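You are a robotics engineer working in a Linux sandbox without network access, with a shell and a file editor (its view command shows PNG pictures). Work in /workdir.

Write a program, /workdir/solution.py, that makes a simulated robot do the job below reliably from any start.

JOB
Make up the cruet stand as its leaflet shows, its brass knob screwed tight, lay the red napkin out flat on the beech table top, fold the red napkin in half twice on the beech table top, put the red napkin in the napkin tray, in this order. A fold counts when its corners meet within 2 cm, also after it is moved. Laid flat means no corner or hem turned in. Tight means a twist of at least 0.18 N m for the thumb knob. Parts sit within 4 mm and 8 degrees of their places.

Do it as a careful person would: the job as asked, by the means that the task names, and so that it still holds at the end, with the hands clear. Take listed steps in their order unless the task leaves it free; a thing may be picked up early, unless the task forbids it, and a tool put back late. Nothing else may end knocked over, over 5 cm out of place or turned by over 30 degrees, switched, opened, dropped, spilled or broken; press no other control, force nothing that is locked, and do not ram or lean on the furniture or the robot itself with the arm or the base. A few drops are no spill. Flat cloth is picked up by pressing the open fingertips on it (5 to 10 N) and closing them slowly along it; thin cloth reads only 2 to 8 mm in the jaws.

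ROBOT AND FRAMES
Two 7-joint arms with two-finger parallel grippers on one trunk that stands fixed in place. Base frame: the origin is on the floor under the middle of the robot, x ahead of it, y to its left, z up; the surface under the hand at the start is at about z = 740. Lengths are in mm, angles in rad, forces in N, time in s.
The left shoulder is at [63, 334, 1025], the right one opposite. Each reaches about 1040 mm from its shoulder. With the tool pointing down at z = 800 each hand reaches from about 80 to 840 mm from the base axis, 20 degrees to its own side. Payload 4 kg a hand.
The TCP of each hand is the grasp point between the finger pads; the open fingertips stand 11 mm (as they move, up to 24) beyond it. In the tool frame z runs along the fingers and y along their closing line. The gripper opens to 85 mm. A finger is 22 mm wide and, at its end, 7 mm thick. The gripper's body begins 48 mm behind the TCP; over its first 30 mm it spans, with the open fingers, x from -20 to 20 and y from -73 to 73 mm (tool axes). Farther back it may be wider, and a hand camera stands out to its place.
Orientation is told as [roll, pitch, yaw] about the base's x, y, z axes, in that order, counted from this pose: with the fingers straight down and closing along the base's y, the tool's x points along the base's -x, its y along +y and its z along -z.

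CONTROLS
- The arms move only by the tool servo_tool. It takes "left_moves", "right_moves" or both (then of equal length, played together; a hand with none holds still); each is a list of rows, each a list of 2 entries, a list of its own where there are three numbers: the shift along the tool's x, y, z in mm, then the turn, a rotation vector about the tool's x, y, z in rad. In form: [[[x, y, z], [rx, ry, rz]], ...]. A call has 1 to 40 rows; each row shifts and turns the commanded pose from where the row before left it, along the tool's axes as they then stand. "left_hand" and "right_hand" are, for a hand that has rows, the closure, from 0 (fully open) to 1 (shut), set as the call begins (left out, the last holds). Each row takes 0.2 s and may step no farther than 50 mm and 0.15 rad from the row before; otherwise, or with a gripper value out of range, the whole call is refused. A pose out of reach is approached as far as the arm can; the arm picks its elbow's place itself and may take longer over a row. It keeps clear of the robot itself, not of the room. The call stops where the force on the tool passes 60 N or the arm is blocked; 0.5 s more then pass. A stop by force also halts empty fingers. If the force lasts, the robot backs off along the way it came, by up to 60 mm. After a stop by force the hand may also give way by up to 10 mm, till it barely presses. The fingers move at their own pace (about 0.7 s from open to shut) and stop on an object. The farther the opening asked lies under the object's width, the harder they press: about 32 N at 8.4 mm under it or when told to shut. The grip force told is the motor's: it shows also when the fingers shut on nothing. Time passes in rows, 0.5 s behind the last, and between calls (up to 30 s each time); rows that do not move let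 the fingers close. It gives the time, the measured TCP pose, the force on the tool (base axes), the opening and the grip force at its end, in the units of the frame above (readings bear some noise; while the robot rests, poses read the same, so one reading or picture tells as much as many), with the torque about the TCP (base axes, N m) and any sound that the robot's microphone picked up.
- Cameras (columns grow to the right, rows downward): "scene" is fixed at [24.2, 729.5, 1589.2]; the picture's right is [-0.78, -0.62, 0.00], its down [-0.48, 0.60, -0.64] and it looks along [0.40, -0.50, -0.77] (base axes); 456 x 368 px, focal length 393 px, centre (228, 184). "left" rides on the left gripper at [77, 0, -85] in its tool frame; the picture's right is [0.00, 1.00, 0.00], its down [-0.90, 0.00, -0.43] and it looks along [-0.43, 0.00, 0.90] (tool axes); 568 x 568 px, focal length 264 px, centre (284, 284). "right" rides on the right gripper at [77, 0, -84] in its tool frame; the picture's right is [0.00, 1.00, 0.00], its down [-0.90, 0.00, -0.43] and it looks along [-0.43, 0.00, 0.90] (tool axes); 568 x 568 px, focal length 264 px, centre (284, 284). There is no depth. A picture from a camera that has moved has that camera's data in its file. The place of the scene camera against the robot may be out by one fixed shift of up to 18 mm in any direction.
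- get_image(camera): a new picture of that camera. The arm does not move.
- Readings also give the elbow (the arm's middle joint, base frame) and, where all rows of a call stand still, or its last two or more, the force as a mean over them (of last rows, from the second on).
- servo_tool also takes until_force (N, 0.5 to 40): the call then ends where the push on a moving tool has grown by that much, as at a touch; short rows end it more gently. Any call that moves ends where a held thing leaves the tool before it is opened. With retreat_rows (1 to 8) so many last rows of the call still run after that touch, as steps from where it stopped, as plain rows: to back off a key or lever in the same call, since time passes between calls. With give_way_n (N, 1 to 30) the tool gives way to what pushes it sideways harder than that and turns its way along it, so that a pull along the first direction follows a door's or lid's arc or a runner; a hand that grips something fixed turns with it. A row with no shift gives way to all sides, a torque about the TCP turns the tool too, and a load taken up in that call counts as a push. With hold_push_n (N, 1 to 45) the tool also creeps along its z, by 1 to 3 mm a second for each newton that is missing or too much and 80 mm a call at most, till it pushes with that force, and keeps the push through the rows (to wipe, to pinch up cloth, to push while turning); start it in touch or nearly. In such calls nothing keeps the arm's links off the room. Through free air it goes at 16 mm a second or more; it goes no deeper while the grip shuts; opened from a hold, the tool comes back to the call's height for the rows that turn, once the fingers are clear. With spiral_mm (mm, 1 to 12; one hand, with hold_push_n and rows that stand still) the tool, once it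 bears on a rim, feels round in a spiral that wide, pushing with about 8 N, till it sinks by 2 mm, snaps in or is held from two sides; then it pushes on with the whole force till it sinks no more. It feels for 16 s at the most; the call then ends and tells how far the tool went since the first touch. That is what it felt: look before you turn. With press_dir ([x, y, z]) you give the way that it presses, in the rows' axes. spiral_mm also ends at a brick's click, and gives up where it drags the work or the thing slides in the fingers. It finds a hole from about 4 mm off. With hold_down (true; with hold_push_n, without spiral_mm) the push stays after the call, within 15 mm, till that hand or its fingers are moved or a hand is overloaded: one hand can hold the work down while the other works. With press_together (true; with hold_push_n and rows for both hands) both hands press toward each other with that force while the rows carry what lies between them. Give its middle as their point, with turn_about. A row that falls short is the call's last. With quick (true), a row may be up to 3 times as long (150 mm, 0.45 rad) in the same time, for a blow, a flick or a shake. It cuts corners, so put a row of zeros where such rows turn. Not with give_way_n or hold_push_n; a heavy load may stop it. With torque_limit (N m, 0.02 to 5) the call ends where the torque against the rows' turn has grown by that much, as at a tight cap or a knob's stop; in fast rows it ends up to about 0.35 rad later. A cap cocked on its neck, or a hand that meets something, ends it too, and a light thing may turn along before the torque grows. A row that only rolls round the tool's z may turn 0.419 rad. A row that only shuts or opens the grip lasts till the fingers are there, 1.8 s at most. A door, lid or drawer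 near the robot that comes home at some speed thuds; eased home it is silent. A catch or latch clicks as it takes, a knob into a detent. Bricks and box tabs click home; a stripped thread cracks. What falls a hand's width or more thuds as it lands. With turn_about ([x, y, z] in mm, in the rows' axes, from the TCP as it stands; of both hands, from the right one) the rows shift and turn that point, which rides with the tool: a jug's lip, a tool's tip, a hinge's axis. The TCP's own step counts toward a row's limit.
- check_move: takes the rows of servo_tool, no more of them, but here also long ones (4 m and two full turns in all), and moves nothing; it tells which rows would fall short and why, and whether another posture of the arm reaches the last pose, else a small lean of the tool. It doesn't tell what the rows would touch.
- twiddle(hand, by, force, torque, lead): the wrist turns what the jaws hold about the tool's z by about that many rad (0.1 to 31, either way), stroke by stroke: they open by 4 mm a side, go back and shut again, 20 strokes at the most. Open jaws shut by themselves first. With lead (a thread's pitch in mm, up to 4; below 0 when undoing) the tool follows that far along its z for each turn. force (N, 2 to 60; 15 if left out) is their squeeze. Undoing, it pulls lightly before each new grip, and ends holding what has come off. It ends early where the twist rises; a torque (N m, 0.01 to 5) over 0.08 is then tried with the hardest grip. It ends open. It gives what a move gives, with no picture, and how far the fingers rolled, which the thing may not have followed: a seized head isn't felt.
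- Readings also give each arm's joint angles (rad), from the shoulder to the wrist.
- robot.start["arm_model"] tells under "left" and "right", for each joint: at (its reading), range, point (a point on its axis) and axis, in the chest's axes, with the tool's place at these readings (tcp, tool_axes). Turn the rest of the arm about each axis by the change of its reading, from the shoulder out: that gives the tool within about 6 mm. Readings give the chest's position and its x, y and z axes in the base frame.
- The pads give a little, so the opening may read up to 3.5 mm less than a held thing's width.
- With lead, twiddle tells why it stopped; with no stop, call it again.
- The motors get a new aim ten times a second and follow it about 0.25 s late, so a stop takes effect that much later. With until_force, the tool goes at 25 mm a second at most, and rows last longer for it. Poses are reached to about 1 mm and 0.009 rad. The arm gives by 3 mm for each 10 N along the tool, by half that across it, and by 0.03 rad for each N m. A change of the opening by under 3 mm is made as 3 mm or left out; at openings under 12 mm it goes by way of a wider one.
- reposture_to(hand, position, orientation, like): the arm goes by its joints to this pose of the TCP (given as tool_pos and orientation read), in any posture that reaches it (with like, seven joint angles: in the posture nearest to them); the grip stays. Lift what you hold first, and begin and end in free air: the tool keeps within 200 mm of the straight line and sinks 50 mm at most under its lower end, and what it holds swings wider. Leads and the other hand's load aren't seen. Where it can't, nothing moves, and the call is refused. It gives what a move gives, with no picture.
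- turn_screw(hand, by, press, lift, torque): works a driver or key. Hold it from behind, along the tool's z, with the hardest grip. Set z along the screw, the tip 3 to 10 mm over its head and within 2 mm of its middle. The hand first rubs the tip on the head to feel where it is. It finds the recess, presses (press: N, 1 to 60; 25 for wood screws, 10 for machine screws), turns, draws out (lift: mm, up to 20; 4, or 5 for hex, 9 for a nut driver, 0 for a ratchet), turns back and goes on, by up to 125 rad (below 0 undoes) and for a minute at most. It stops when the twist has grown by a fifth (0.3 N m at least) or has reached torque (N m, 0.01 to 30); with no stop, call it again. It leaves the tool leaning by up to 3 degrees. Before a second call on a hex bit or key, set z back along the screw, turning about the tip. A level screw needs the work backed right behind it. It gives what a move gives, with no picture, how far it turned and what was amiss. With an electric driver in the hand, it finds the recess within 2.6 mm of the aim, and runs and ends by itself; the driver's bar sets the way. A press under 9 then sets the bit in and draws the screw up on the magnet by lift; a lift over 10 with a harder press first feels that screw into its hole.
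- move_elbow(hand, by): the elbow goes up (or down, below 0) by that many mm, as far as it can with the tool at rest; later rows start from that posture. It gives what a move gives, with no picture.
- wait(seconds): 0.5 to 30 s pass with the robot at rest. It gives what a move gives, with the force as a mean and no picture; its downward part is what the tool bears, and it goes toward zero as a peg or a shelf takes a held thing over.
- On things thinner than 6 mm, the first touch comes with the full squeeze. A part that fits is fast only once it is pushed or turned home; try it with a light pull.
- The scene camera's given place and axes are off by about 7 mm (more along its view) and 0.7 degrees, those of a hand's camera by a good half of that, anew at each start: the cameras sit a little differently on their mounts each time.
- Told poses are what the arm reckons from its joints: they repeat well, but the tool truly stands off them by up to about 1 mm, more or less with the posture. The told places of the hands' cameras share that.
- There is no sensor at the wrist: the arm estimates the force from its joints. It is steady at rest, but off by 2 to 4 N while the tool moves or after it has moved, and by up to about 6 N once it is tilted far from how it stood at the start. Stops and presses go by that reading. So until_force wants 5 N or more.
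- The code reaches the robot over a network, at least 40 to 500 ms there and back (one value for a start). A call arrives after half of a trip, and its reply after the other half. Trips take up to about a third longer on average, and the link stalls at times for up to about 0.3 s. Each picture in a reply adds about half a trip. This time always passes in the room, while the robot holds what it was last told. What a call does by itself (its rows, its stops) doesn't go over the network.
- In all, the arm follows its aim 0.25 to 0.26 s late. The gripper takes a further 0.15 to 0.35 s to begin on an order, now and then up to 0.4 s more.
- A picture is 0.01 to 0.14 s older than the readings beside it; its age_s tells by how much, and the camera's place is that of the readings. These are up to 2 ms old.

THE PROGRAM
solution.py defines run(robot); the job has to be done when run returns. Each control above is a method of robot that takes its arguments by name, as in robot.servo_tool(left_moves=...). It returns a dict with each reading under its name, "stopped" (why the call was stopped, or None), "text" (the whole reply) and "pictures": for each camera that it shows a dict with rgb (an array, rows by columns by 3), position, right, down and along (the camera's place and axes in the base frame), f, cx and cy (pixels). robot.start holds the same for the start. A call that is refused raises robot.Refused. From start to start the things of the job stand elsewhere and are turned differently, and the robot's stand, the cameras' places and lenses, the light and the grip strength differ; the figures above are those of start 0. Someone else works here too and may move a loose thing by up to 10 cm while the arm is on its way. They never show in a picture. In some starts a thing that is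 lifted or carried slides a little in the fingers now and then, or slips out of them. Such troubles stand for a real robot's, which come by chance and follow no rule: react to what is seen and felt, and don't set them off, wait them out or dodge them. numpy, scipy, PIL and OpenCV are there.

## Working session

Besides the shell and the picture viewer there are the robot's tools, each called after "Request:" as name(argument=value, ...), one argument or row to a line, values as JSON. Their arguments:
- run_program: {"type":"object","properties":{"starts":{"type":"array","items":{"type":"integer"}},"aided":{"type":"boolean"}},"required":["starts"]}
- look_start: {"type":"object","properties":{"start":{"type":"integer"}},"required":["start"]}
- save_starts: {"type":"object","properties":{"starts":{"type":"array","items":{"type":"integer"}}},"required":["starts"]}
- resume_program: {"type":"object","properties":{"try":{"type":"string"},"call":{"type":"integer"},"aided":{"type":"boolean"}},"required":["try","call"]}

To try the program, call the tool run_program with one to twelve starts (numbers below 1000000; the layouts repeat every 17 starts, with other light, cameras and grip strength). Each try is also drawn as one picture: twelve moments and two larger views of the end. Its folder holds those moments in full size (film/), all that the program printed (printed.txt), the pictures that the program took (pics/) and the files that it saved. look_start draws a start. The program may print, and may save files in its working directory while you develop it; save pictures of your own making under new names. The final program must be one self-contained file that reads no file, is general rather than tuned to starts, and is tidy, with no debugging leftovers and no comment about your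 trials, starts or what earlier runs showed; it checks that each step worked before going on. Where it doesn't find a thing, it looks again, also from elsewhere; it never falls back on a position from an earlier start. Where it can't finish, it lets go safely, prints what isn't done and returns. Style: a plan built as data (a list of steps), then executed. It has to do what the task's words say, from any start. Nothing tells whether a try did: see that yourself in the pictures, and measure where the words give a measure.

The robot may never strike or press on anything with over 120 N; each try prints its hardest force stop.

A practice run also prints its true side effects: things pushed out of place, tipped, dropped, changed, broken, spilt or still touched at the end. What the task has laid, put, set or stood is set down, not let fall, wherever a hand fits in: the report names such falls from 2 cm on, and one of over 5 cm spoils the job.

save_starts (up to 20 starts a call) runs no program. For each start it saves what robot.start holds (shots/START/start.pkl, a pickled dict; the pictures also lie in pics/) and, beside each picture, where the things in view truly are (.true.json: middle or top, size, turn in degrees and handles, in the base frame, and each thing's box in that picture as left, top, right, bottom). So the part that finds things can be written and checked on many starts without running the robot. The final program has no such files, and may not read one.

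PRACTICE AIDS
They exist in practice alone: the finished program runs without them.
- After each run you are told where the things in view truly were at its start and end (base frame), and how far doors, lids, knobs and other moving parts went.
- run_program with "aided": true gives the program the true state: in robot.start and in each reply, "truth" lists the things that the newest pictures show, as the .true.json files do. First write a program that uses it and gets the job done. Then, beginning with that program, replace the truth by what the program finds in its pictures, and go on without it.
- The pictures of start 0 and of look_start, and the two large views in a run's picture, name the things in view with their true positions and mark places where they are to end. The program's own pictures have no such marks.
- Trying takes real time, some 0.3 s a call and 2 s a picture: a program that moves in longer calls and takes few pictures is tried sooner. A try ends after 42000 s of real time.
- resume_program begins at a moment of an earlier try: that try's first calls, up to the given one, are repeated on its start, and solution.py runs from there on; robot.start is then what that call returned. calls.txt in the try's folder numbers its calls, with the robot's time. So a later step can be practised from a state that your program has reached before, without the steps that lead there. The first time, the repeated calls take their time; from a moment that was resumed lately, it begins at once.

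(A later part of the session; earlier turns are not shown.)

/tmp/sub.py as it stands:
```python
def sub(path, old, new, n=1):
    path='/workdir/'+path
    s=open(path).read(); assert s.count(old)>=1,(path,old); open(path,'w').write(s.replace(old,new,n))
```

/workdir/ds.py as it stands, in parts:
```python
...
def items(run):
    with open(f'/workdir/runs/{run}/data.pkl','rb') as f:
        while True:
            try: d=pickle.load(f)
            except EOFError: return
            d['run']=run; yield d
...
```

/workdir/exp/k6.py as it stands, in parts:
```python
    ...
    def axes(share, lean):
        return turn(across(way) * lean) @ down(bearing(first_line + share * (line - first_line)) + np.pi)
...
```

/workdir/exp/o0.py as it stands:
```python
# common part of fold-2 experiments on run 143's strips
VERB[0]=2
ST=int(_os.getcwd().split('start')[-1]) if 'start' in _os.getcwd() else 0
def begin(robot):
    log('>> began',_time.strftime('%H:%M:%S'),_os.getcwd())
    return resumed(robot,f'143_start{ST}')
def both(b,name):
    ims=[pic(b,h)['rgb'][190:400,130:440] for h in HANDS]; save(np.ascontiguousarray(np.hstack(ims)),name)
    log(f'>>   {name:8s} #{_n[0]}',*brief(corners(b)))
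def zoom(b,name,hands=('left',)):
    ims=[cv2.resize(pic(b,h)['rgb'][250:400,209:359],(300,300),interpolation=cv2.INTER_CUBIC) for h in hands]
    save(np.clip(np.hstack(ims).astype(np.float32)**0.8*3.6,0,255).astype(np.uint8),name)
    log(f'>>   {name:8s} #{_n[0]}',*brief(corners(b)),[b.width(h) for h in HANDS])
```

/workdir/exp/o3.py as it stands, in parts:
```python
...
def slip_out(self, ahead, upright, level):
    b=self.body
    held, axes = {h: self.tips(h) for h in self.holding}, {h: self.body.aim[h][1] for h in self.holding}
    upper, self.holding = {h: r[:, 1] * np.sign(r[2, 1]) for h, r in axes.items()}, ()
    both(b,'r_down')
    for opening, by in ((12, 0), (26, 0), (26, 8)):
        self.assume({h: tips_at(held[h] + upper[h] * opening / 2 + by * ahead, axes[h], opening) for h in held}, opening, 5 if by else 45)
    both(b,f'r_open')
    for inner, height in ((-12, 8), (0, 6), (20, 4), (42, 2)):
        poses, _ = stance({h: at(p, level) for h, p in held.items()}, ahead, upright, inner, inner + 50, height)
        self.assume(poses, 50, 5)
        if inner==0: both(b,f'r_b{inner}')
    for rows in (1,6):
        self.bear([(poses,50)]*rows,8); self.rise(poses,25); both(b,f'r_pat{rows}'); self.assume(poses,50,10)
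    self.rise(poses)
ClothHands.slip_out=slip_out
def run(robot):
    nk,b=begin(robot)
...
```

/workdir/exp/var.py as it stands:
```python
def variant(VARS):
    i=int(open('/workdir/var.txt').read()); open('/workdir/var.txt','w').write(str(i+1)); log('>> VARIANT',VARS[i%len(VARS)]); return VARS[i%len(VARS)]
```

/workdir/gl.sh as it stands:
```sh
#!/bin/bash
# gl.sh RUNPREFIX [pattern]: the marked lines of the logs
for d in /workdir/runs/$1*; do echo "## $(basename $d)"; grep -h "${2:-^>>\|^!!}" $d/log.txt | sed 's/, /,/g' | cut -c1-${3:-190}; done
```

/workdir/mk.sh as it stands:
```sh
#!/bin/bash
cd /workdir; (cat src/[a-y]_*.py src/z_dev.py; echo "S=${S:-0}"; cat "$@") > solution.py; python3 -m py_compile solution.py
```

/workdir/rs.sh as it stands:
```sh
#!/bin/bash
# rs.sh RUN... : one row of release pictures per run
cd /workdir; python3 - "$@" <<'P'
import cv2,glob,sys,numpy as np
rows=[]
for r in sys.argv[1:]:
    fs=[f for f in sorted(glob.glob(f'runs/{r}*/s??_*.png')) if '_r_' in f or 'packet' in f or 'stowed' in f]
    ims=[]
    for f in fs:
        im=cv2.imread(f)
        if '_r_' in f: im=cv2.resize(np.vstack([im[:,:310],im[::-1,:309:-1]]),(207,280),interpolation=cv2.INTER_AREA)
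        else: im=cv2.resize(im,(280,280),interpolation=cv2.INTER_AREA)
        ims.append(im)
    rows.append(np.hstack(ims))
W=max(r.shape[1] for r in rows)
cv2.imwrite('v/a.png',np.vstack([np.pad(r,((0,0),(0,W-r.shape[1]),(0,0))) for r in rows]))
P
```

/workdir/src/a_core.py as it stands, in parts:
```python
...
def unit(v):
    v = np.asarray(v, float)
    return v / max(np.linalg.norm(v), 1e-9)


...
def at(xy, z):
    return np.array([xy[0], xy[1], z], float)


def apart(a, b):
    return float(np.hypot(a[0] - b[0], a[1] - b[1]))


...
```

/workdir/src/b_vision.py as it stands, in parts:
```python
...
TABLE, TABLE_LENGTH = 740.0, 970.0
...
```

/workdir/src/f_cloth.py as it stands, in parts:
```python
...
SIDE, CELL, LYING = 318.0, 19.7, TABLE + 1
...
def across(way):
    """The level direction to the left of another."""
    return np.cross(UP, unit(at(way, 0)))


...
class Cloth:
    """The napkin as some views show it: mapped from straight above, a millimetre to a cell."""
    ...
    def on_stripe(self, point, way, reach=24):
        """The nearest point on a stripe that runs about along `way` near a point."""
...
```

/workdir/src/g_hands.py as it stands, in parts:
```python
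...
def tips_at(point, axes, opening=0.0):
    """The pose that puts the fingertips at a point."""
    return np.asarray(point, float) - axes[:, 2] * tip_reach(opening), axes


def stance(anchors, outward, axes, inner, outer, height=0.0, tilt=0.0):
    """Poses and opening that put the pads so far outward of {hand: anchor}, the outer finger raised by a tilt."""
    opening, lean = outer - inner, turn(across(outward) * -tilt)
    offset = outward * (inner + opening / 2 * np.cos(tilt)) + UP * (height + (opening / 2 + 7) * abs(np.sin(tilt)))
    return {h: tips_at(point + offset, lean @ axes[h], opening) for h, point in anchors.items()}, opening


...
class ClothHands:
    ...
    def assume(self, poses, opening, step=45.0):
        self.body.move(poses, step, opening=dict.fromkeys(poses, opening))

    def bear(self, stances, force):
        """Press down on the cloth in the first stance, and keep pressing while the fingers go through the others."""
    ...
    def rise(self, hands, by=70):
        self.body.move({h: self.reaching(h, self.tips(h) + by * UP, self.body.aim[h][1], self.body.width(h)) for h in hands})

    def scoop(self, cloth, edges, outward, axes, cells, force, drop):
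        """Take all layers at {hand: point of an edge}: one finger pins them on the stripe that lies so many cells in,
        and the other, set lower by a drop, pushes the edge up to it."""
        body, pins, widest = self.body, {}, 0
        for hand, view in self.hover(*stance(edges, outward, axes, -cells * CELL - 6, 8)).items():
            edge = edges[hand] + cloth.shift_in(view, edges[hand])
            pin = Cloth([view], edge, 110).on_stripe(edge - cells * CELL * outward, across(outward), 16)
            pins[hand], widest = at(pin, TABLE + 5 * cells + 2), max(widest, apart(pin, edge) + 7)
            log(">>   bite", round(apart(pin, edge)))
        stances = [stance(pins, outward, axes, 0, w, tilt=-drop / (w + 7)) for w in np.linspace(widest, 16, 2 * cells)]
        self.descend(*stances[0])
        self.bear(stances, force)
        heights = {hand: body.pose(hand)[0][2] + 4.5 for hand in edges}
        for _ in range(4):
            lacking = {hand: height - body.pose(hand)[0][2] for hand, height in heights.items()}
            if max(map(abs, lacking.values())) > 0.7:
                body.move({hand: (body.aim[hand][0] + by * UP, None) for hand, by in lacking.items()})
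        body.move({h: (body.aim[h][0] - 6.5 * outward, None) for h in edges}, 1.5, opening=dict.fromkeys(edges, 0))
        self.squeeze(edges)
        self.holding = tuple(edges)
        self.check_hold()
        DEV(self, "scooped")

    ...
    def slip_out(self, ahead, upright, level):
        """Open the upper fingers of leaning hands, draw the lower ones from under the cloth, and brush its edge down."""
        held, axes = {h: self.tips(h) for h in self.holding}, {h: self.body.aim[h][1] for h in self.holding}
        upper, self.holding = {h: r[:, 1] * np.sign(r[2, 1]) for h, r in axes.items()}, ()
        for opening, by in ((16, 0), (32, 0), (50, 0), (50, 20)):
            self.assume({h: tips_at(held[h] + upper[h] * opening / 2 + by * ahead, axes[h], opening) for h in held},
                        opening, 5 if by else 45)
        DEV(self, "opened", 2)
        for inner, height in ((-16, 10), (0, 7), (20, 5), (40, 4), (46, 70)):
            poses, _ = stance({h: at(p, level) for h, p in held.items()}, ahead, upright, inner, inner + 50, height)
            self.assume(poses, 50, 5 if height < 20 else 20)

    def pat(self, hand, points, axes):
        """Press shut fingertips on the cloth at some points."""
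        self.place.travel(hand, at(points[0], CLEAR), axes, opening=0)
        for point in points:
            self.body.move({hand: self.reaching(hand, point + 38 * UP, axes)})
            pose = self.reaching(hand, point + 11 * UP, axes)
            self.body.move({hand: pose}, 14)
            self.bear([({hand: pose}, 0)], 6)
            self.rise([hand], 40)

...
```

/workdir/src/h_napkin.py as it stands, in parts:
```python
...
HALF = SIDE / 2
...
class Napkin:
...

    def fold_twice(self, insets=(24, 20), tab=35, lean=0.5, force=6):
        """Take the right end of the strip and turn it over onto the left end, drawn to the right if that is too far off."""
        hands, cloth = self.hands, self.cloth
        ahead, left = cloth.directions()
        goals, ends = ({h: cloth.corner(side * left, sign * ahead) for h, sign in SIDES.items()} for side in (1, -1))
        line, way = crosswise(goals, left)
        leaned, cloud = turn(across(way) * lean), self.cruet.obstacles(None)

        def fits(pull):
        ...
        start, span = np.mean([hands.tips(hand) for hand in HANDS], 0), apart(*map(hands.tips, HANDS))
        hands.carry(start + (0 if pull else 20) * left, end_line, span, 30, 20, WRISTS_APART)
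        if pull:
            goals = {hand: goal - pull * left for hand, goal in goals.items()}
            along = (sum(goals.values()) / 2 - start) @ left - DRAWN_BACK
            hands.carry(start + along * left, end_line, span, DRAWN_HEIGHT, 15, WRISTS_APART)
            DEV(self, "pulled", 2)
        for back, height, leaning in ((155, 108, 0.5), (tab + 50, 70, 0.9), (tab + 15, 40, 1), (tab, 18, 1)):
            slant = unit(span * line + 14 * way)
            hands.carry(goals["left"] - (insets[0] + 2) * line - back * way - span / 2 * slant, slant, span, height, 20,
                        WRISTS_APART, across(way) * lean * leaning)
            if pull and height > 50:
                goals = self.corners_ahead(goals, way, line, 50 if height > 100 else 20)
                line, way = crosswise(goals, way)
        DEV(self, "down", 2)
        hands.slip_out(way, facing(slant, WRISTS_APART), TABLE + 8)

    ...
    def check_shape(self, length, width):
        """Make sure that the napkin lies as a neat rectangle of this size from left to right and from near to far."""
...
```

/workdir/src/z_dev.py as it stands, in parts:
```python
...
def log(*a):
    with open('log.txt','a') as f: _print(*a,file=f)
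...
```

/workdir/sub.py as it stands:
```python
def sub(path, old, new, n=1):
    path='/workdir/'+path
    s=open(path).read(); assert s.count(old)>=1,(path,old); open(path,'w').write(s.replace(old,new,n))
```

Request:
resume_program(
  try="143_start69",
  call=416,
  aided=true,
)

```text
start 69: the program ran to its end; ended at 1035 s after 66 calls; force stops 0; side effects: none; picture: runs/149_start69/film.png
truly, at the start (base frame, mm): cruet stand middle [659.0, 187.0, 803.0], turned -142.0 degrees; handle post middle [492.0, 449.0, 796.0], turned -94.0 degrees; salt shaker middle [414.0, 209.0, 778.0], turned 176.0 degrees; pepper shaker middle [530.0, 344.0, 778.0], turned -1.0 degrees; sesame oil cruet middle [402.0, 363.0, 784.0], turned -102.0 degrees; rice vinegar cruet middle [408.0, 119.0, 784.0], turned 19.0 degrees; thumb knob middle [589.0, 456.0, 751.0], turned 152.0 degrees; red napkin middle [741.0, -240.0, 770.0], its own corners [[677.0, -126.0, 759.0], [661.0, -313.0, 756.0], [822.0, -345.0, 757.0], [815.0, -165.0, 757.0]], 33% lying open; beech table top top [698.0, 50.0, 740.0], turned -90.0 degrees; napkin tray top [508.0, -270.0, 745.0], turned -90.0 degrees; napkin tray middle [508.0, -270.0, 754.0], turned -90.0 degrees; peg board middle [462.0, 451.0, 755.0], turned -94.0 degrees; linen basket middle [740.0, -241.0, 758.0], turned -89.0 degrees
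truly, at the end (base frame, mm): cruet stand middle [661.0, 445.0, 803.0], turned -142.0 degrees; handle post middle [660.0, 445.0, 810.0], turned -98.0 degrees; salt shaker middle [668.0, 500.0, 790.0], turned 71.0 degrees; pepper shaker middle [605.0, 452.0, 790.0], turned -11.0 degrees; sesame oil cruet middle [716.0, 438.0, 796.0], turned 79.0 degrees; rice vinegar cruet middle [654.0, 390.0, 796.0], turned 101.0 degrees; thumb knob middle [661.0, 445.0, 865.0], turned 121.0 degrees; red napkin middle [461.0, 73.0, 746.0], its own corners [[551.0, 153.0, 741.0], [431.0, 34.0, 752.0], [541.0, 144.0, 759.0], [548.0, 147.0, 746.0]], 28% lying open; beech table top top [698.0, 50.0, 740.0], turned -90.0 degrees; napkin tray top [508.0, -270.0, 745.0], turned -90.0 degrees; peg board middle [462.0, 451.0, 755.0], turned -94.0 degrees; leaflet middle [898.0, 199.0, 873.0], turned -91.0 degrees
```

Request:
resume_program(
  try="143_start69",
  call=416,
  aided=true,
)

```text
start 69: the program crashed; ended at 975 s after 19 calls; force stops 0; side effects: tt napkin is still touched; picture: runs/150_start69/film.png
truly, at the start (base frame, mm): cruet stand middle [659.0, 187.0, 803.0], turned -142.0 degrees; handle post middle [492.0, 449.0, 796.0], turned -94.0 degrees; salt shaker middle [414.0, 209.0, 778.0], turned 176.0 degrees; pepper shaker middle [530.0, 344.0, 778.0], turned -1.0 degrees; sesame oil cruet middle [402.0, 363.0, 784.0], turned -102.0 degrees; rice vinegar cruet middle [408.0, 119.0, 784.0], turned 19.0 degrees; thumb knob middle [589.0, 456.0, 751.0], turned 152.0 degrees; red napkin middle [741.0, -240.0, 770.0], its own corners [[677.0, -126.0, 759.0], [661.0, -313.0, 756.0], [822.0, -345.0, 757.0], [815.0, -165.0, 757.0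]], 33% lying open; beech table top top [698.0, 50.0, 740.0], turned -90.0 degrees; napkin tray top [508.0, -270.0, 745.0], turned -90.0 degrees; napkin tray middle [508.0, -270.0, 754.0], turned -90.0 degrees; peg board middle [462.0, 451.0, 755.0], turned -94.0 degrees; linen basket middle [740.0, -241.0, 758.0], turned -89.0 degrees
truly, at the end (base frame, mm): cruet stand middle [661.0, 445.0, 803.0], turned -142.0 degrees; handle post middle [660.0, 445.0, 810.0], turned -98.0 degrees; salt shaker middle [668.0, 500.0, 790.0], turned 71.0 degrees; pepper shaker middle [605.0, 452.0, 790.0], turned -11.0 degrees; sesame oil cruet middle [716.0, 438.0, 796.0], turned 79.0 degrees; rice vinegar cruet middle [654.0, 390.0, 796.0], turned 101.0 degrees; thumb knob middle [661.0, 445.0, 865.0], turned 121.0 degrees; red napkin middle [462.0, 100.0, 744.0], its own corners [[552.0, 254.0, 741.0], [503.0, -57.0, 741.0], [520.0, -46.0, 741.0], [549.0, 247.0, 744.0]], 49% lying open; beech table top top [698.0, 50.0, 740.0], turned -90.0 degrees; napkin tray top [508.0, -270.0, 745.0], turned -90.0 degrees; napkin tray middle [508.0, -270.0, 754.0], turned -90.0 degrees; linen basket middle [739.0, -241.0, 758.0], turned -88.0 degrees
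Traceback (most recent call last):
  File "solution.py", line 2431, in run
    nk.check_shape(SIDE,HALF); nk.fold_twice(**V); nk.check_shape(HALF,HALF)
                               ~~~~~~~~~~~~~^^^^^
  File "solution.py", line 2131, in fold_twice
    hands.scoop(cloth, edges, outward, facing(end_line, WRISTS_APART), 2, force, 2.2)
    ~~~~~~~~~~~^^^^^^^^^^^^^^^^^^^^^^^^^^^^^^^^^^^^^^^^^^^^^^^^^^^^^^^^^^^^^^^^^^^^^^
  File "solution.py", line 1818, in scoop
    self.check_hold()
    ~~~~~~~~~~~~~~~^^
  File "solution.py", line 1698, in check_hold
    raise Failed(f"the napkin is not in the {hand} hand")
<run_path>.Failed: the napkin is not in the left hand
```

Request:
resume_program(
  try="143_start72",
  call=561,
  aided=true,
)

```text
start 72: the program ran to its end; ended at 1195 s after 67 calls; force stops 0; side effects: none; picture: runs/151_start72/film.png
truly, at the start (base frame, mm): cruet stand middle [565.0, 253.0, 803.0], turned -69.0 degrees; handle post middle [419.0, 491.0, 796.0], turned -93.0 degrees; salt shaker middle [400.0, 207.0, 778.0], turned 45.0 degrees; pepper shaker middle [279.0, 488.0, 778.0], turned 118.0 degrees; sesame oil cruet middle [468.0, 397.0, 784.0], turned -160.0 degrees; rice vinegar cruet middle [373.0, 306.0, 784.0], turned 91.0 degrees; thumb knob middle [346.0, 537.0, 756.0], turned 165.0 degrees; red napkin middle [661.0, -243.0, 770.0], its own corners [[610.0, -124.0, 759.0], [573.0, -307.0, 756.0], [730.0, -357.0, 757.0], [742.0, -178.0, 757.0]], 32% lying open; beech table top top [598.0, 50.0, 740.0], turned -90.0 degrees; napkin tray top [408.0, -270.0, 745.0], turned -90.0 degrees; peg board middle [389.0, 492.0, 755.0], turned -93.0 degrees; napkin tray middle [408.0, -270.0, 754.0], turned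 -90.0 degrees; leaflet middle [800.0, 292.0, 873.0], turned -86.0 degrees; linen basket middle [659.0, -244.0, 758.0], turned -95.0 degrees
truly, at the end (base frame, mm): cruet stand middle [567.0, 444.0, 803.0], turned -69.0 degrees; handle post middle [566.0, 445.0, 810.0], turned -69.0 degrees; salt shaker middle [515.0, 466.0, 790.0], turned 31.0 degrees; pepper shaker middle [544.0, 393.0, 790.0], turned -159.0 degrees; sesame oil cruet middle [588.0, 496.0, 796.0], turned 88.0 degrees; rice vinegar cruet middle [617.0, 421.0, 796.0], turned -119.0 degrees; thumb knob middle [567.0, 444.0, 865.0], turned 163.0 degrees; red napkin middle [465.0, 75.0, 744.0], its own corners [[543.0, 161.0, 741.0], [552.0, 134.0, 741.0], [544.0, 139.0, 741.0], [529.0, 159.0, 749.0]], 27% lying open; beech table top top [598.0, 50.0, 740.0], turned -90.0 degrees; napkin tray top [408.0, -270.0, 745.0], turned -90.0 degrees; peg board middle [389.0, 492.0, 755.0], turned -93.0 degrees; leaflet middle [800.0, 292.0, 873.0], turned -86.0 degrees
```

```bash
cd /workdir; for r in 149 150 151; do ./gl.sh $r '>>   r_\|VARI\|bite\|scooped\|packet' 150; done; ./rs.sh 149 150 151
```

```text
## 149_start69
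>> VARIANT {'insets': (24,20)}
>>   bite 36
>>   bite 40
>>   scooped  #20 03 [553,254,741] [-3,-7,3] 12 [521,-54,741] [9,28,4] tips [([508,-26,747],1.9),([406,-27,747],8.5)]
>>   r_down   #34 [[550,154,741],[433,37,755],[542,122,756],[547,146,744]]
>>   r_open   #39 [[550,154,741],[432,33,753],[539,105,755],[548,147,746]]
>>   r_b0     #43 [[550,154,741],[432,33,753],[540,129,762],[548,146,747]]
>>   r_pat1   #49 [[550,153,741],[431,34,752],[541,144,758],[548,147,746]]
>>   r_pat6   #59 [[551,153,741],[431,34,752],[541,144,759],[548,147,746]]
>> packet call 66 t 1034.2 open 0.28 area 0.258 [[551,153,741],[431,34,752],[541,144,759],[548,147,746]]
## 150_start69
>> VARIANT {'insets': (42,15)}
>>   bite 35
>>   bite 43
## 151_start72
>> VARIANT {'insets': (42,15)}
>>   bite 39
>>   bite 44
>>   scooped  #21 21 [544,248,741] [8,-4,1] 30 [541,-30,749] [13,-3,5] tips [([514,-22,751],3.6),([424,-20,747],2.3)]
>>   r_down   #35 order 2130 [543,139,741] [[7,-5,3],[-13,-36,15],[4,-33,24]] SPREAD 41 38
>>   r_open   #40 order 2130 [543,139,741] [[8,-5,3],[-16,-34,32],[3,-23,33]] SPREAD 49 37
>>   r_b0     #44 order 1203 [551,133,741] [[-8,6,0],[-12,23,4],[-28,0,22]] SPREAD 35 28
>>   r_pat1   #50 order 0123 [543,160,741] [[9,-26,0],[1,-21,0],[-13,-2,9]] SPREAD 33 32
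>>   r_pat6   #60 order 0123 [543,161,741] [[9,-27,0],[1,-22,0],[-14,-2,8]] SPREAD 34 33
>> packet call 67 t 1195.0 open 0.27 area 0.255 order 0123 [543,161,741] [[9,-27,0],[1,-22,0],[-14,-2,8]] SPREAD 34 33Traceback (most recent call last):
  File "<stdin>", line 11, in <module>
    return _nx.concatenate(arrs, 1, dtype=dtype, casting=casting)
           ~~~~~~~~~~~~~~~^^^^^^^^^^^^^^^^^^^^^^^^^^^^^^^^^^^^^^^
ValueError: need at least one array to concatenate
```

View /workdir/v/a.png

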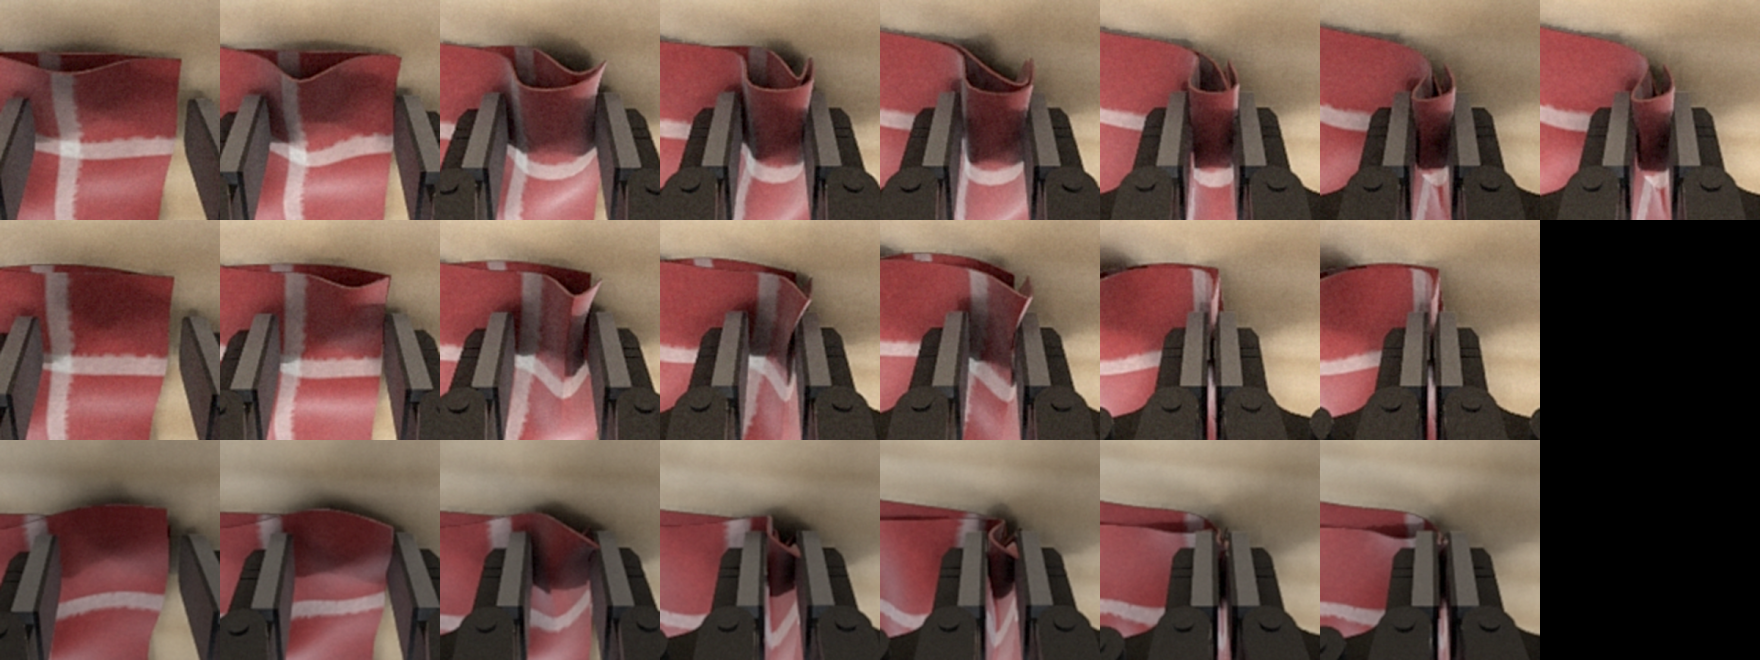

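```bash
cd /workdir; for r in 147 149 150; do grep -h '^#\(9\|1[0-9]\|2[0-3]\) .*servo' runs/${r}_*/log.txt | sed -E 's/ q\[[^]]*\]//g; s/, /,/g' | cut -c1-165; echo; done; sed -i 's/    rows.append(np.hstack(ims))/    if ims: rows.append(np.hstack(ims))/' rs.sh; ./rs.sh 149 151
```

```text
#9 962.6 servo L3 [510.3,-47.5,774.3] [-0.04,-0.07,-3.11] F[0,0,-1] w47.4 g0.0 R3 [405.1,-49.6,773.6] [0.04,-0.12,0.03] F[0,-2,1] w47.4 g0.1  [3s] 
#10 963.5 servo L1 [510.3,-47.4,773.2] [-0.04,-0.07,-3.11] F[0,0,-1] w47.4 g0.1  [2s] 
#11 965.6 servo L7 [509.7,-48.5,762.7] [-0.04,-0.06,-3.11] F[-1,0,6] w47.7 g0.9 R7 [406.1,-48.7,763.1] [0.03,-0.12,0.03] F[-1,-1,6] w47.7 g1.1  [6s] 
#13 967.3 servo L3 [510.4,-45.8,764.4] [-0.05,-0.07,-3.11] F[-1,-4,6] w35.5 g1.8 R3 [406.3,-47.2,764.8] [0.04,-0.12,0.02] F[-1,-6,7] w35.9 g3.4  [6s] 
#15 968.9 servo L3 [511.4,-37.7,765.4] [-0.06,-0.07,-3.11] F[1,0,-1] w25.5 g0.6 R3 [404.4,-39.4,765.8] [0.06,-0.12,0.03] F[-1,-2,2] w25.9 g0.3 stopped in row 3 (righ
#17 970.6 servo L3 [510.5,-37.6,765.7] [-0.08,-0.06,-3.11] F[1,-3,7] w15.9 g1.8 R3 [405.3,-37.0,765.9] [0.09,-0.12,0.02] F[1,-3,5] w16.3 g1.1  [6s] 
#19 971.8 servo L1 [510.0,-34.8,765.7] [-0.09,-0.07,-3.11] F[1,-2,1] w15.5 g0.6 R1 [404.9,-36.0,768.4] [0.09,-0.12,0.02] F[1,-2,0] w15.9 g0.1  [5s] 
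#20 973.5 servo L1 [509.7,-33.3,768.9] [-0.09,-0.07,-3.11] F[1,0,-1] w15.5 g0.1 R1 [404.8,-35.8,769.9] [0.09,-0.12,0.02] F[0,-2,1] w15.9 g0.2  [6s] 
#21 974.4 servo L1 [509.7,-33.4,769.8] [-0.09,-0.07,-3.11] F[1,0,-2] w15.5 g0.1 R1 [404.8,-35.9,770.9] [0.09,-0.12,0.02] F[0,-2,0] w15.9 g0.2  [3s] 
#23 976.4 servo L5 [510.4,-27.5,770.5] [-0.09,-0.07,-3.11] F[1,-1,-1] w1.9 g43.1 R5 [405.3,-29.3,771.9] [0.09,-0.12,0.02] F[-1,-2,3] w3.0 g41.6  [8s] 

#9 962.6 servo L3 [510.8,-53.1,775.2] [-0.04,-0.06,-3.11] F[0,0,0] w47.4 g0.0 R3 [404.1,-52.2,774.6] [0.04,-0.12,0.03] F[0,-2,1] w47.4 g0.0  [3s] 
#10 963.5 servo L1 [511.5,-53.2,773.9] [-0.04,-0.07,-3.11] F[0,0,0] w47.4 g0.1  [1s] 
#11 964.4 servo R1 [405.8,-52.4,773.3] [0.04,-0.12,0.03] F[0,-2,-1] w47.4 g0.1  [1s] 
#12 966.5 servo L7 [510.9,-53.4,762.7] [-0.04,-0.06,-3.11] F[1,0,6] w47.4 g1.5 R7 [406.4,-51.5,763.2] [0.04,-0.12,0.03] F[0,-2,7] w47.7 g1.6  [6s] 
#13 967.8 servo L3 [511.3,-51.7,764.4] [-0.04,-0.07,-3.11] F[1,-3,6] w38.1 g2.3 R3 [406.0,-50.3,764.5] [0.05,-0.12,0.03] F[-1,-5,9] w38.1 g2.3  [5s] 
#14 969.1 servo L3 [509.9,-43.3,765.4] [-0.06,-0.07,-3.11] F[0,-2,7] w25.5 g1.4 R3 [404.1,-40.8,765.9] [0.07,-0.12,0.02] F[0,-4,5] w26.3 g1.7  [5s] 
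#15 970.4 servo L3 [510.2,-39.3,765.8] [-0.1,-0.07,-3.1] F[-1,-5,7] w15.9 g1.7 R3 [403.9,-38.1,766.3] [0.1,-0.12,0.02] F[1,-3,5] w14.4 g1.2  [6s] 
#16 971.4 servo L1 [510.8,-35.6,766.1] [-0.11,-0.08,-3.1] F[0,-2,1] w15.9 g0.6 R1 [403.4,-36.8,769.2] [0.1,-0.12,0.02] F[1,-1,-1] w14.1 g1.3  [4s] 
#17 972.2 servo L1 [510.3,-34.4,769.1] [-0.11,-0.08,-3.1] F[1,0,-1] w15.5 g0.1 R1 [404.3,-37.0,770.6] [0.1,-0.12,0.02] F[1,-1,0] w14.1 g0.8  [3s] 
#18 973.2 servo L1 [510.4,-34.5,769.9] [-0.11,-0.08,-3.1] F[1,0,-2] w15.5 g0.0 R1 [404.1,-36.9,770.4] [0.1,-0.12,0.02] F[1,-1,0] w14.1 g0.5  [3s] 
#19 975.4 servo L5 [510.3,-28.2,770.8] [-0.11,-0.08,-3.1] F[1,0,-1] w1.9 g42.8 R5 [403.4,-29.9,771.1] [0.1,-0.12,0.02] F[0,-1,0] w8.5 g41.9  [9s] 
#21 977.5 servo L2 [509.9,-24.7,792.7] [-0.0,-0.07,-3.11] F[1,0,-1] w1.9 g42.6 R2 [403.3,-28.6,793.2] [0.0,-0.12,0.03] F[1,-1,-1] w8.5 g43.0  [8s] 
#22 979.9 servo L8 [507.8,-64.4,897.6] [-0.0,-0.07,-3.11] F[0,1,-1] w1.9 g43.0 R8 [400.3,-67.4,899.0] [-0.0,-0.12,0.03] F[0,-1,0] w8.5 g42.3  [9s] 

#9 962.4 servo L3 [492.6,-55.8,774.0] [-0.04,-0.06,-3.11] F[0,0,0] w50.0 g0.0 R3 [399.1,-52.7,774.1] [0.04,-0.11,0.02] F[0,-1,0] w50.0 g0.0  [2s] 
#10 963.3 servo L1 [493.1,-54.6,773.7] [-0.04,-0.07,-3.1] F[0,0,0] w50.0 g0.1  [1s] 
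#11 964.3 servo R1 [400.9,-52.1,773.7] [0.04,-0.12,0.03] F[0,-1,-1] w50.0 g0.1  [2s] 
#12 966.4 servo L7 [492.2,-55.8,761.8] [-0.03,-0.06,-3.11] F[0,0,6] w50.3 g1.8 R7 [401.0,-51.5,762.7] [0.04,-0.12,0.03] F[-1,-1,7] w50.3 g1.5  [5s] 
#13 967.7 servo L3 [493.5,-53.8,764.2] [-0.04,-0.06,-3.11] F[0,-3,7] w39.2 g3.0 R3 [401.3,-51.0,764.3] [0.04,-0.12,0.03] F[0,-5,8] w39.2 g3.1  [3s] 
#14 969.0 servo L3 [493.2,-43.3,765.3] [-0.07,-0.07,-3.11] F[2,-4,6] w27.8 g2.3 R3 [399.4,-40.3,765.8] [0.07,-0.12,0.02] F[1,-4,6] w27.8 g1.3  [4s] 
#15 970.9 servo L3 [492.5,-39.9,765.9] [-0.1,-0.07,-3.1] F[1,-5,7] w15.2 g2.1 R3 [399.1,-37.7,766.2] [0.1,-0.12,0.02] F[0,-3,6] w15.9 g1.3  [6s] 
#16 971.8 servo L1 [491.7,-36.7,766.0] [-0.11,-0.07,-3.1] F[1,-3,3] w15.2 g0.7 R1 [397.7,-36.5,768.3] [0.1,-0.12,0.02] F[1,-2,0] w15.9 g0.1  [3s] 
#17 972.7 servo L1 [491.2,-35.2,769.4] [-0.11,-0.08,-3.1] F[0,-1,-1] w14.8 g0.0 R1 [398.3,-36.4,770.9] [0.1,-0.12,0.02] F[1,-3,-1] w15.9 g0.4  [3s] 
#18 973.6 servo L1 [491.1,-35.4,770.1] [-0.11,-0.08,-3.1] F[1,-1,-1] w14.8 g0.1 R1 [398.3,-36.4,770.9] [0.1,-0.12,0.02] F[1,-3,-1] w15.9 g0.2  [3s] 
#19 975.3 servo L5 [491.0,-28.7,769.8] [-0.11,-0.08,-3.1] F[1,-1,-1] w0.0 g34.6 R5 [398.5,-29.2,771.8] [0.1,-0.12,0.02] F[-1,-1,3] w2.2 g43.3  [7s] 
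```

View /workdir/v/a.png

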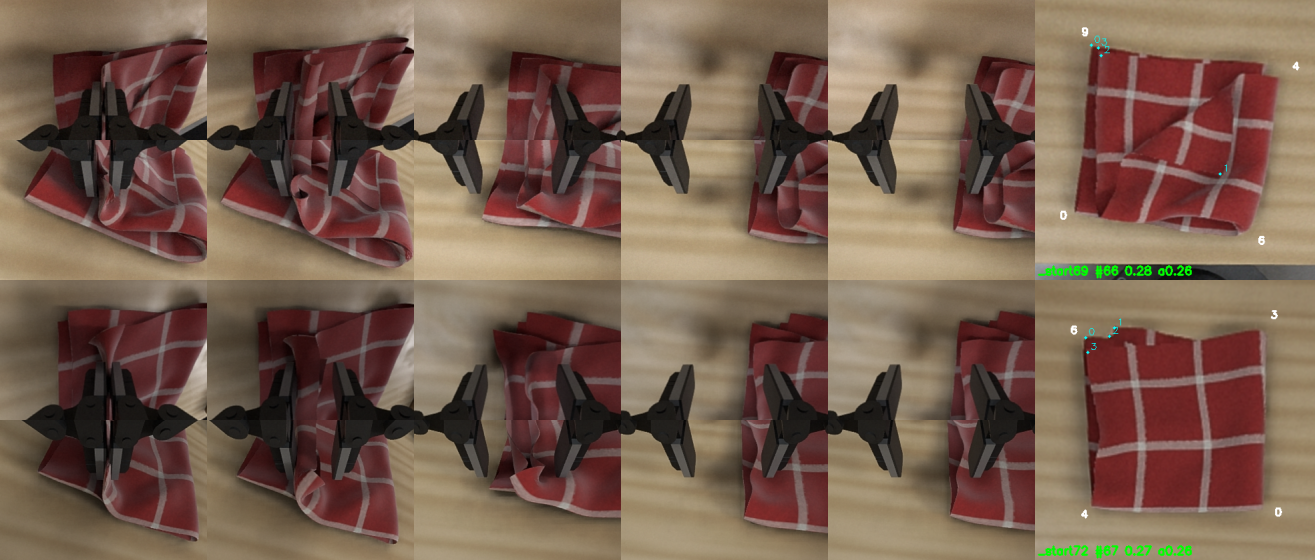

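```bash
cd /workdir; python3 - <<'E'
exec(open('/workdir/sub.py').read())
sub('src/g_hands.py','''            pin = Cloth([view], edge, 110).on_stripe(edge - cells * CELL * outward, across(outward), 16)
            pins[hand], widest = at(pin, TABLE + 5 * cells + 2), max(widest, apart(pin, edge) + 7)
            log(">>   bite", round(apart(pin, edge)))
''','''            stripe = Cloth([view], edge, 110).on_stripe(edge - cells * CELL * outward, across(outward), 16)
            bite = max(apart(stripe, edge), cells * CELL) + 3.5
            pins[hand], widest = at(edge - bite * outward, TABLE + 5 * cells + 1), max(widest, bite + 6)
            log(">>   bite", round(apart(stripe, edge)))
''')
s=open('src/g_hands.py').read()
a=s.index('        for opening, by in ((16, 0)'); b=s.index('    def pat(')
s=s[:a]+'''        for opening, by in ((12, 0), (26, 0), (26, 8)):
            self.assume({h: tips_at(held[h] + upper[h] * opening / 2 + by * ahead, axes[h], opening) for h in held},
                        opening, 5 if by else 45)
        DEV(self, "opened", 2)
        for inner, height in ((-12, 8), (0, 6), (20, 4), (42, 2)):
            poses, _ = stance({h: at(p, level) for h, p in held.items()}, ahead, upright, inner, inner + 50, height)
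            self.assume(poses, 50, 5)
            DEV(self, f"brush{inner}", 3)
        self.bear([(poses, 50)], 8)
        self.rise(poses)

'''+s[b:]
open('src/g_hands.py','w').write(s)
sub('src/h_napkin.py','insets=(24, 20), tab=35','insets=(42, 15), tab=52')
sub('src/h_napkin.py','slant = unit(span * line + 14 * way)','slant = unit(span * line + 0 * way)')
E
cat > exp/o4.py <<'E'
V=variant(eval(open('/workdir/vars.txt').read()))
_D=DEV
def DEV(o,tag,*a):
    if tag in('scooped','down','opened','brush0','brush42'): both(o.body,'r_'+tag)
    else: _D(o,tag,*a)
def run(robot):
    nk,b=begin(robot)
    nk.check_shape(SIDE,HALF); nk.fold_twice(**V); nk.check_shape(HALF,HALF)
E
echo "[dict(),dict(lean=0.2),dict(lean=0.2)]" > vars.txt; echo 0 > var.txt; ./mk.sh exp/dv2.py exp/var.py exp/o0.py exp/o4.py
```

```text
(no output)
```

Request:
resume_program(
  try="143_start69",
  call=416,
  aided=true,
)

```text
start 69: the program ran to its end; ended at 1020 s after 56 calls; force stops 0; side effects: none; picture: runs/152_start69/film.png
truly, at the start (base frame, mm): cruet stand middle [659.0, 187.0, 803.0], turned -142.0 degrees; handle post middle [492.0, 449.0, 796.0], turned -94.0 degrees; salt shaker middle [414.0, 209.0, 778.0], turned 176.0 degrees; pepper shaker middle [530.0, 344.0, 778.0], turned -1.0 degrees; sesame oil cruet middle [402.0, 363.0, 784.0], turned -102.0 degrees; rice vinegar cruet middle [408.0, 119.0, 784.0], turned 19.0 degrees; thumb knob middle [589.0, 456.0, 751.0], turned 152.0 degrees; red napkin middle [741.0, -240.0, 770.0], its own corners [[677.0, -126.0, 759.0], [661.0, -313.0, 756.0], [822.0, -345.0, 757.0], [815.0, -165.0, 757.0]], 33% lying open; beech table top top [698.0, 50.0, 740.0], turned -90.0 degrees; napkin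 tray top [508.0, -270.0, 745.0], turned -90.0 degrees; napkin tray middle [508.0, -270.0, 754.0], turned -90.0 degrees; peg board middle [462.0, 451.0, 755.0], turned -94.0 degrees; linen basket middle [740.0, -241.0, 758.0], turned -89.0 degrees
truly, at the end (base frame, mm): cruet stand middle [661.0, 445.0, 803.0], turned -142.0 degrees; handle post middle [660.0, 445.0, 810.0], turned -98.0 degrees; salt shaker middle [668.0, 500.0, 790.0], turned 71.0 degrees; pepper shaker middle [605.0, 452.0, 790.0], turned -11.0 degrees; sesame oil cruet middle [716.0, 438.0, 796.0], turned 79.0 degrees; rice vinegar cruet middle [654.0, 390.0, 796.0], turned 101.0 degrees; thumb knob middle [661.0, 445.0, 865.0], turned 121.0 degrees; red napkin middle [460.0, 104.0, 746.0], its own corners [[556.0, 182.0, 741.0], [394.0, 31.0, 764.0], [551.0, 172.0, 748.0], [554.0, 174.0, 746.0]], 28% lying open; beech table top top [698.0, 50.0, 740.0], turned -90.0 degrees; napkin tray top [508.0, -270.0, 745.0], turned -90.0 degrees; peg board middle [462.0, 451.0, 755.0], turned -94.0 degrees; leaflet middle [898.0, 199.0, 873.0], turned -91.0 degrees
```

Request:
resume_program(
  try="143_start69",
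  call=416,
  aided=true,
)

```text
start 69: the program ran to its end; ended at 1007 s after 46 calls; force stops 0; side effects: none; picture: runs/153_start69/film.png
truly, at the start (base frame, mm): cruet stand middle [659.0, 187.0, 803.0], turned -142.0 degrees; handle post middle [492.0, 449.0, 796.0], turned -94.0 degrees; salt shaker middle [414.0, 209.0, 778.0], turned 176.0 degrees; pepper shaker middle [530.0, 344.0, 778.0], turned -1.0 degrees; sesame oil cruet middle [402.0, 363.0, 784.0], turned -102.0 degrees; rice vinegar cruet middle [408.0, 119.0, 784.0], turned 19.0 degrees; thumb knob middle [589.0, 456.0, 751.0], turned 152.0 degrees; red napkin middle [741.0, -240.0, 770.0], its own corners [[677.0, -126.0, 759.0], [661.0, -313.0, 756.0], [822.0, -345.0, 757.0], [815.0, -165.0, 757.0]], 33% lying open; beech table top top [698.0, 50.0, 740.0], turned -90.0 degrees; napkin tray top [508.0, -270.0, 745.0], turned -90.0 degrees; napkin tray middle [508.0, -270.0, 754.0], turned -90.0 degrees; peg board middle [462.0, 451.0, 755.0], turned -94.0 degrees; linen basket middle [740.0, -241.0, 758.0], turned -89.0 degrees
truly, at the end (base frame, mm): cruet stand middle [661.0, 445.0, 803.0], turned -142.0 degrees; handle post middle [660.0, 445.0, 810.0], turned -98.0 degrees; salt shaker middle [668.0, 500.0, 790.0], turned 71.0 degrees; pepper shaker middle [605.0, 452.0, 790.0], turned -11.0 degrees; sesame oil cruet middle [716.0, 438.0, 796.0], turned 79.0 degrees; rice vinegar cruet middle [654.0, 390.0, 796.0], turned 101.0 degrees; thumb knob middle [661.0, 445.0, 865.0], turned 121.0 degrees; red napkin middle [469.0, 179.0, 745.0], its own corners [[555.0, 258.0, 741.0], [429.0, 147.0, 763.0], [548.0, 255.0, 742.0], [557.0, 243.0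, 745.0]], 26% lying open; beech table top top [698.0, 50.0, 740.0], turned -90.0 degrees; napkin tray top [508.0, -270.0, 745.0], turned -90.0 degrees; peg board middle [462.0, 451.0, 755.0], turned -94.0 degrees; leaflet middle [898.0, 199.0, 873.0], turned -91.0 degrees
```

Request:
resume_program(
  try="143_start72",
  call=561,
  aided=true,
)

```text
start 72: the program ran to its end; ended at 1173 s after 48 calls; force stops 0; side effects: none; picture: runs/154_start72/film.png
truly, at the start (base frame, mm): cruet stand middle [565.0, 253.0, 803.0], turned -69.0 degrees; handle post middle [419.0, 491.0, 796.0], turned -93.0 degrees; salt shaker middle [400.0, 207.0, 778.0], turned 45.0 degrees; pepper shaker middle [279.0, 488.0, 778.0], turned 118.0 degrees; sesame oil cruet middle [468.0, 397.0, 784.0], turned -160.0 degrees; rice vinegar cruet middle [373.0, 306.0, 784.0], turned 91.0 degrees; thumb knob middle [346.0, 537.0, 756.0], turned 165.0 degrees; red napkin middle [661.0, -243.0, 770.0], its own corners [[610.0, -124.0, 759.0], [573.0, -307.0, 756.0], [730.0, -357.0, 757.0], [742.0, -178.0, 757.0]], 32% lying open; beech table top top [598.0, 50.0, 740.0], turned -90.0 degrees; napkin tray top [408.0, -270.0, 745.0], turned -90.0 degrees; peg board middle [389.0, 492.0, 755.0], turned -93.0 degrees; napkin tray middle [408.0, -270.0, 754.0], turned -90.0 degrees; leaflet middle [800.0, 292.0, 873.0], turned -86.0 degrees; linen basket middle [659.0, -244.0, 758.0], turned -95.0 degrees
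truly, at the end (base frame, mm): cruet stand middle [567.0, 444.0, 803.0], turned -69.0 degrees; handle post middle [566.0, 445.0, 810.0], turned -69.0 degrees; salt shaker middle [515.0, 466.0, 790.0], turned 31.0 degrees; pepper shaker middle [544.0, 393.0, 790.0], turned -159.0 degrees; sesame oil cruet middle [588.0, 496.0, 796.0], turned 88.0 degrees; rice vinegar cruet middle [617.0, 421.0, 796.0], turned -119.0 degrees; thumb knob middle [567.0, 444.0, 865.0], turned 163.0 degrees; red napkin middle [468.0, 182.0, 745.0], its own corners [[553.0, 254.0, 746.0], [558.0, 240.0, 742.0], [551.0, 246.0, 741.0], [539.0, 246.0, 757.0]], 27% lying open; beech table top top [598.0, 50.0, 740.0], turned -90.0 degrees; napkin tray top [408.0, -270.0, 745.0], turned -90.0 degrees; peg board middle [389.0, 492.0, 755.0], turned -93.0 degrees; leaflet middle [800.0, 292.0, 873.0], turned -86.0 degrees
```

```bash
cd /workdir; for r in 152 153 154; do ./gl.sh $r '>>   r_\|VARI\|pull \|packet' 130; done; ./rs.sh 152 153 154
```

```text
## 152_start69
>> VARIANT {}
>>   pull 80.0 203.42632926986929
>>   r_scooped #22 03 [554,258,741] [-2,-7,3] 12 [524,-50,749] [-3,30,1]
>>   r_down   #35 [[553,182,741],[397,5,750],[534,135,765],[550,175,744]]
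>>   r_opened #40 [[553,182,741],[395,1,746],[535,135,770],[550,175,744]]
>>   r_brush0 #44 [[553,182,741],[396,6,755],[535,145,769],[551,175,744]]
>>   r_brush42 #48 [[556,182,741],[394,32,765],[550,172,747],[554,174,746]]
>> packet call 56 t 1019.2 open 0.28 area 0.258 [[556,182,741],[394,31,764],[551,172,748],[554,174,746]]
## 153_start69
>> VARIANT {'lean': 0.2}
>>   pull 0.0 203.523159807668
>>   r_scooped #19 03 [552,255,741] [2,-16,3] 21 [531,-34,741] [-22,-20,1]
>>   r_down   #26 [[554,258,741],[431,107,772],[543,183,750],[556,242,744]]
>>   r_opened #31 [[554,258,741],[432,104,770],[536,173,744],[557,242,744]]
>>   r_brush0 #35 [[554,258,741],[432,104,770],[540,187,751],[557,242,745]]
>>   r_brush42 #39 [[555,258,741],[428,147,765],[544,221,777],[557,242,745]]
>> packet call 46 t 1007.0 open 0.26 area 0.242 [[555,258,741],[429,147,763],[548,255,742],[557,243,745]]
## 154_start72
>> VARIANT {'lean': 0.2}
>>   pull 0.0 210.51658989752735
>>   r_scooped #21 21 [546,249,741] [8,-5,1] 30 [540,-26,748] [13,-5,4]
>>   r_down   #28 order 2130 [548,246,741] [[8,-5,1],[-10,-48,16],[3,-52,23]] SPREAD 56 52
>>   r_opened #33 order 2130 [549,246,741] [[7,-5,2],[-13,-53,29],[4,-44,34]] SPREAD 61 54
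>>   r_brush0 #37 order 2103 [549,246,741] [[7,-5,1],[1,7,7],[-14,-19,26]] SPREAD 35 30
>>   r_brush42 #41 order 2103 [551,246,741] [[7,-6,1],[2,8,6],[-11,0,14]] SPREAD 23 18
>> packet call 48 t 1172.3 open 0.27 area 0.246 order 2103 [551,246,741] [[7,-6,1],[2,8,5],[-12,0,16]] SPREAD 24 19
```

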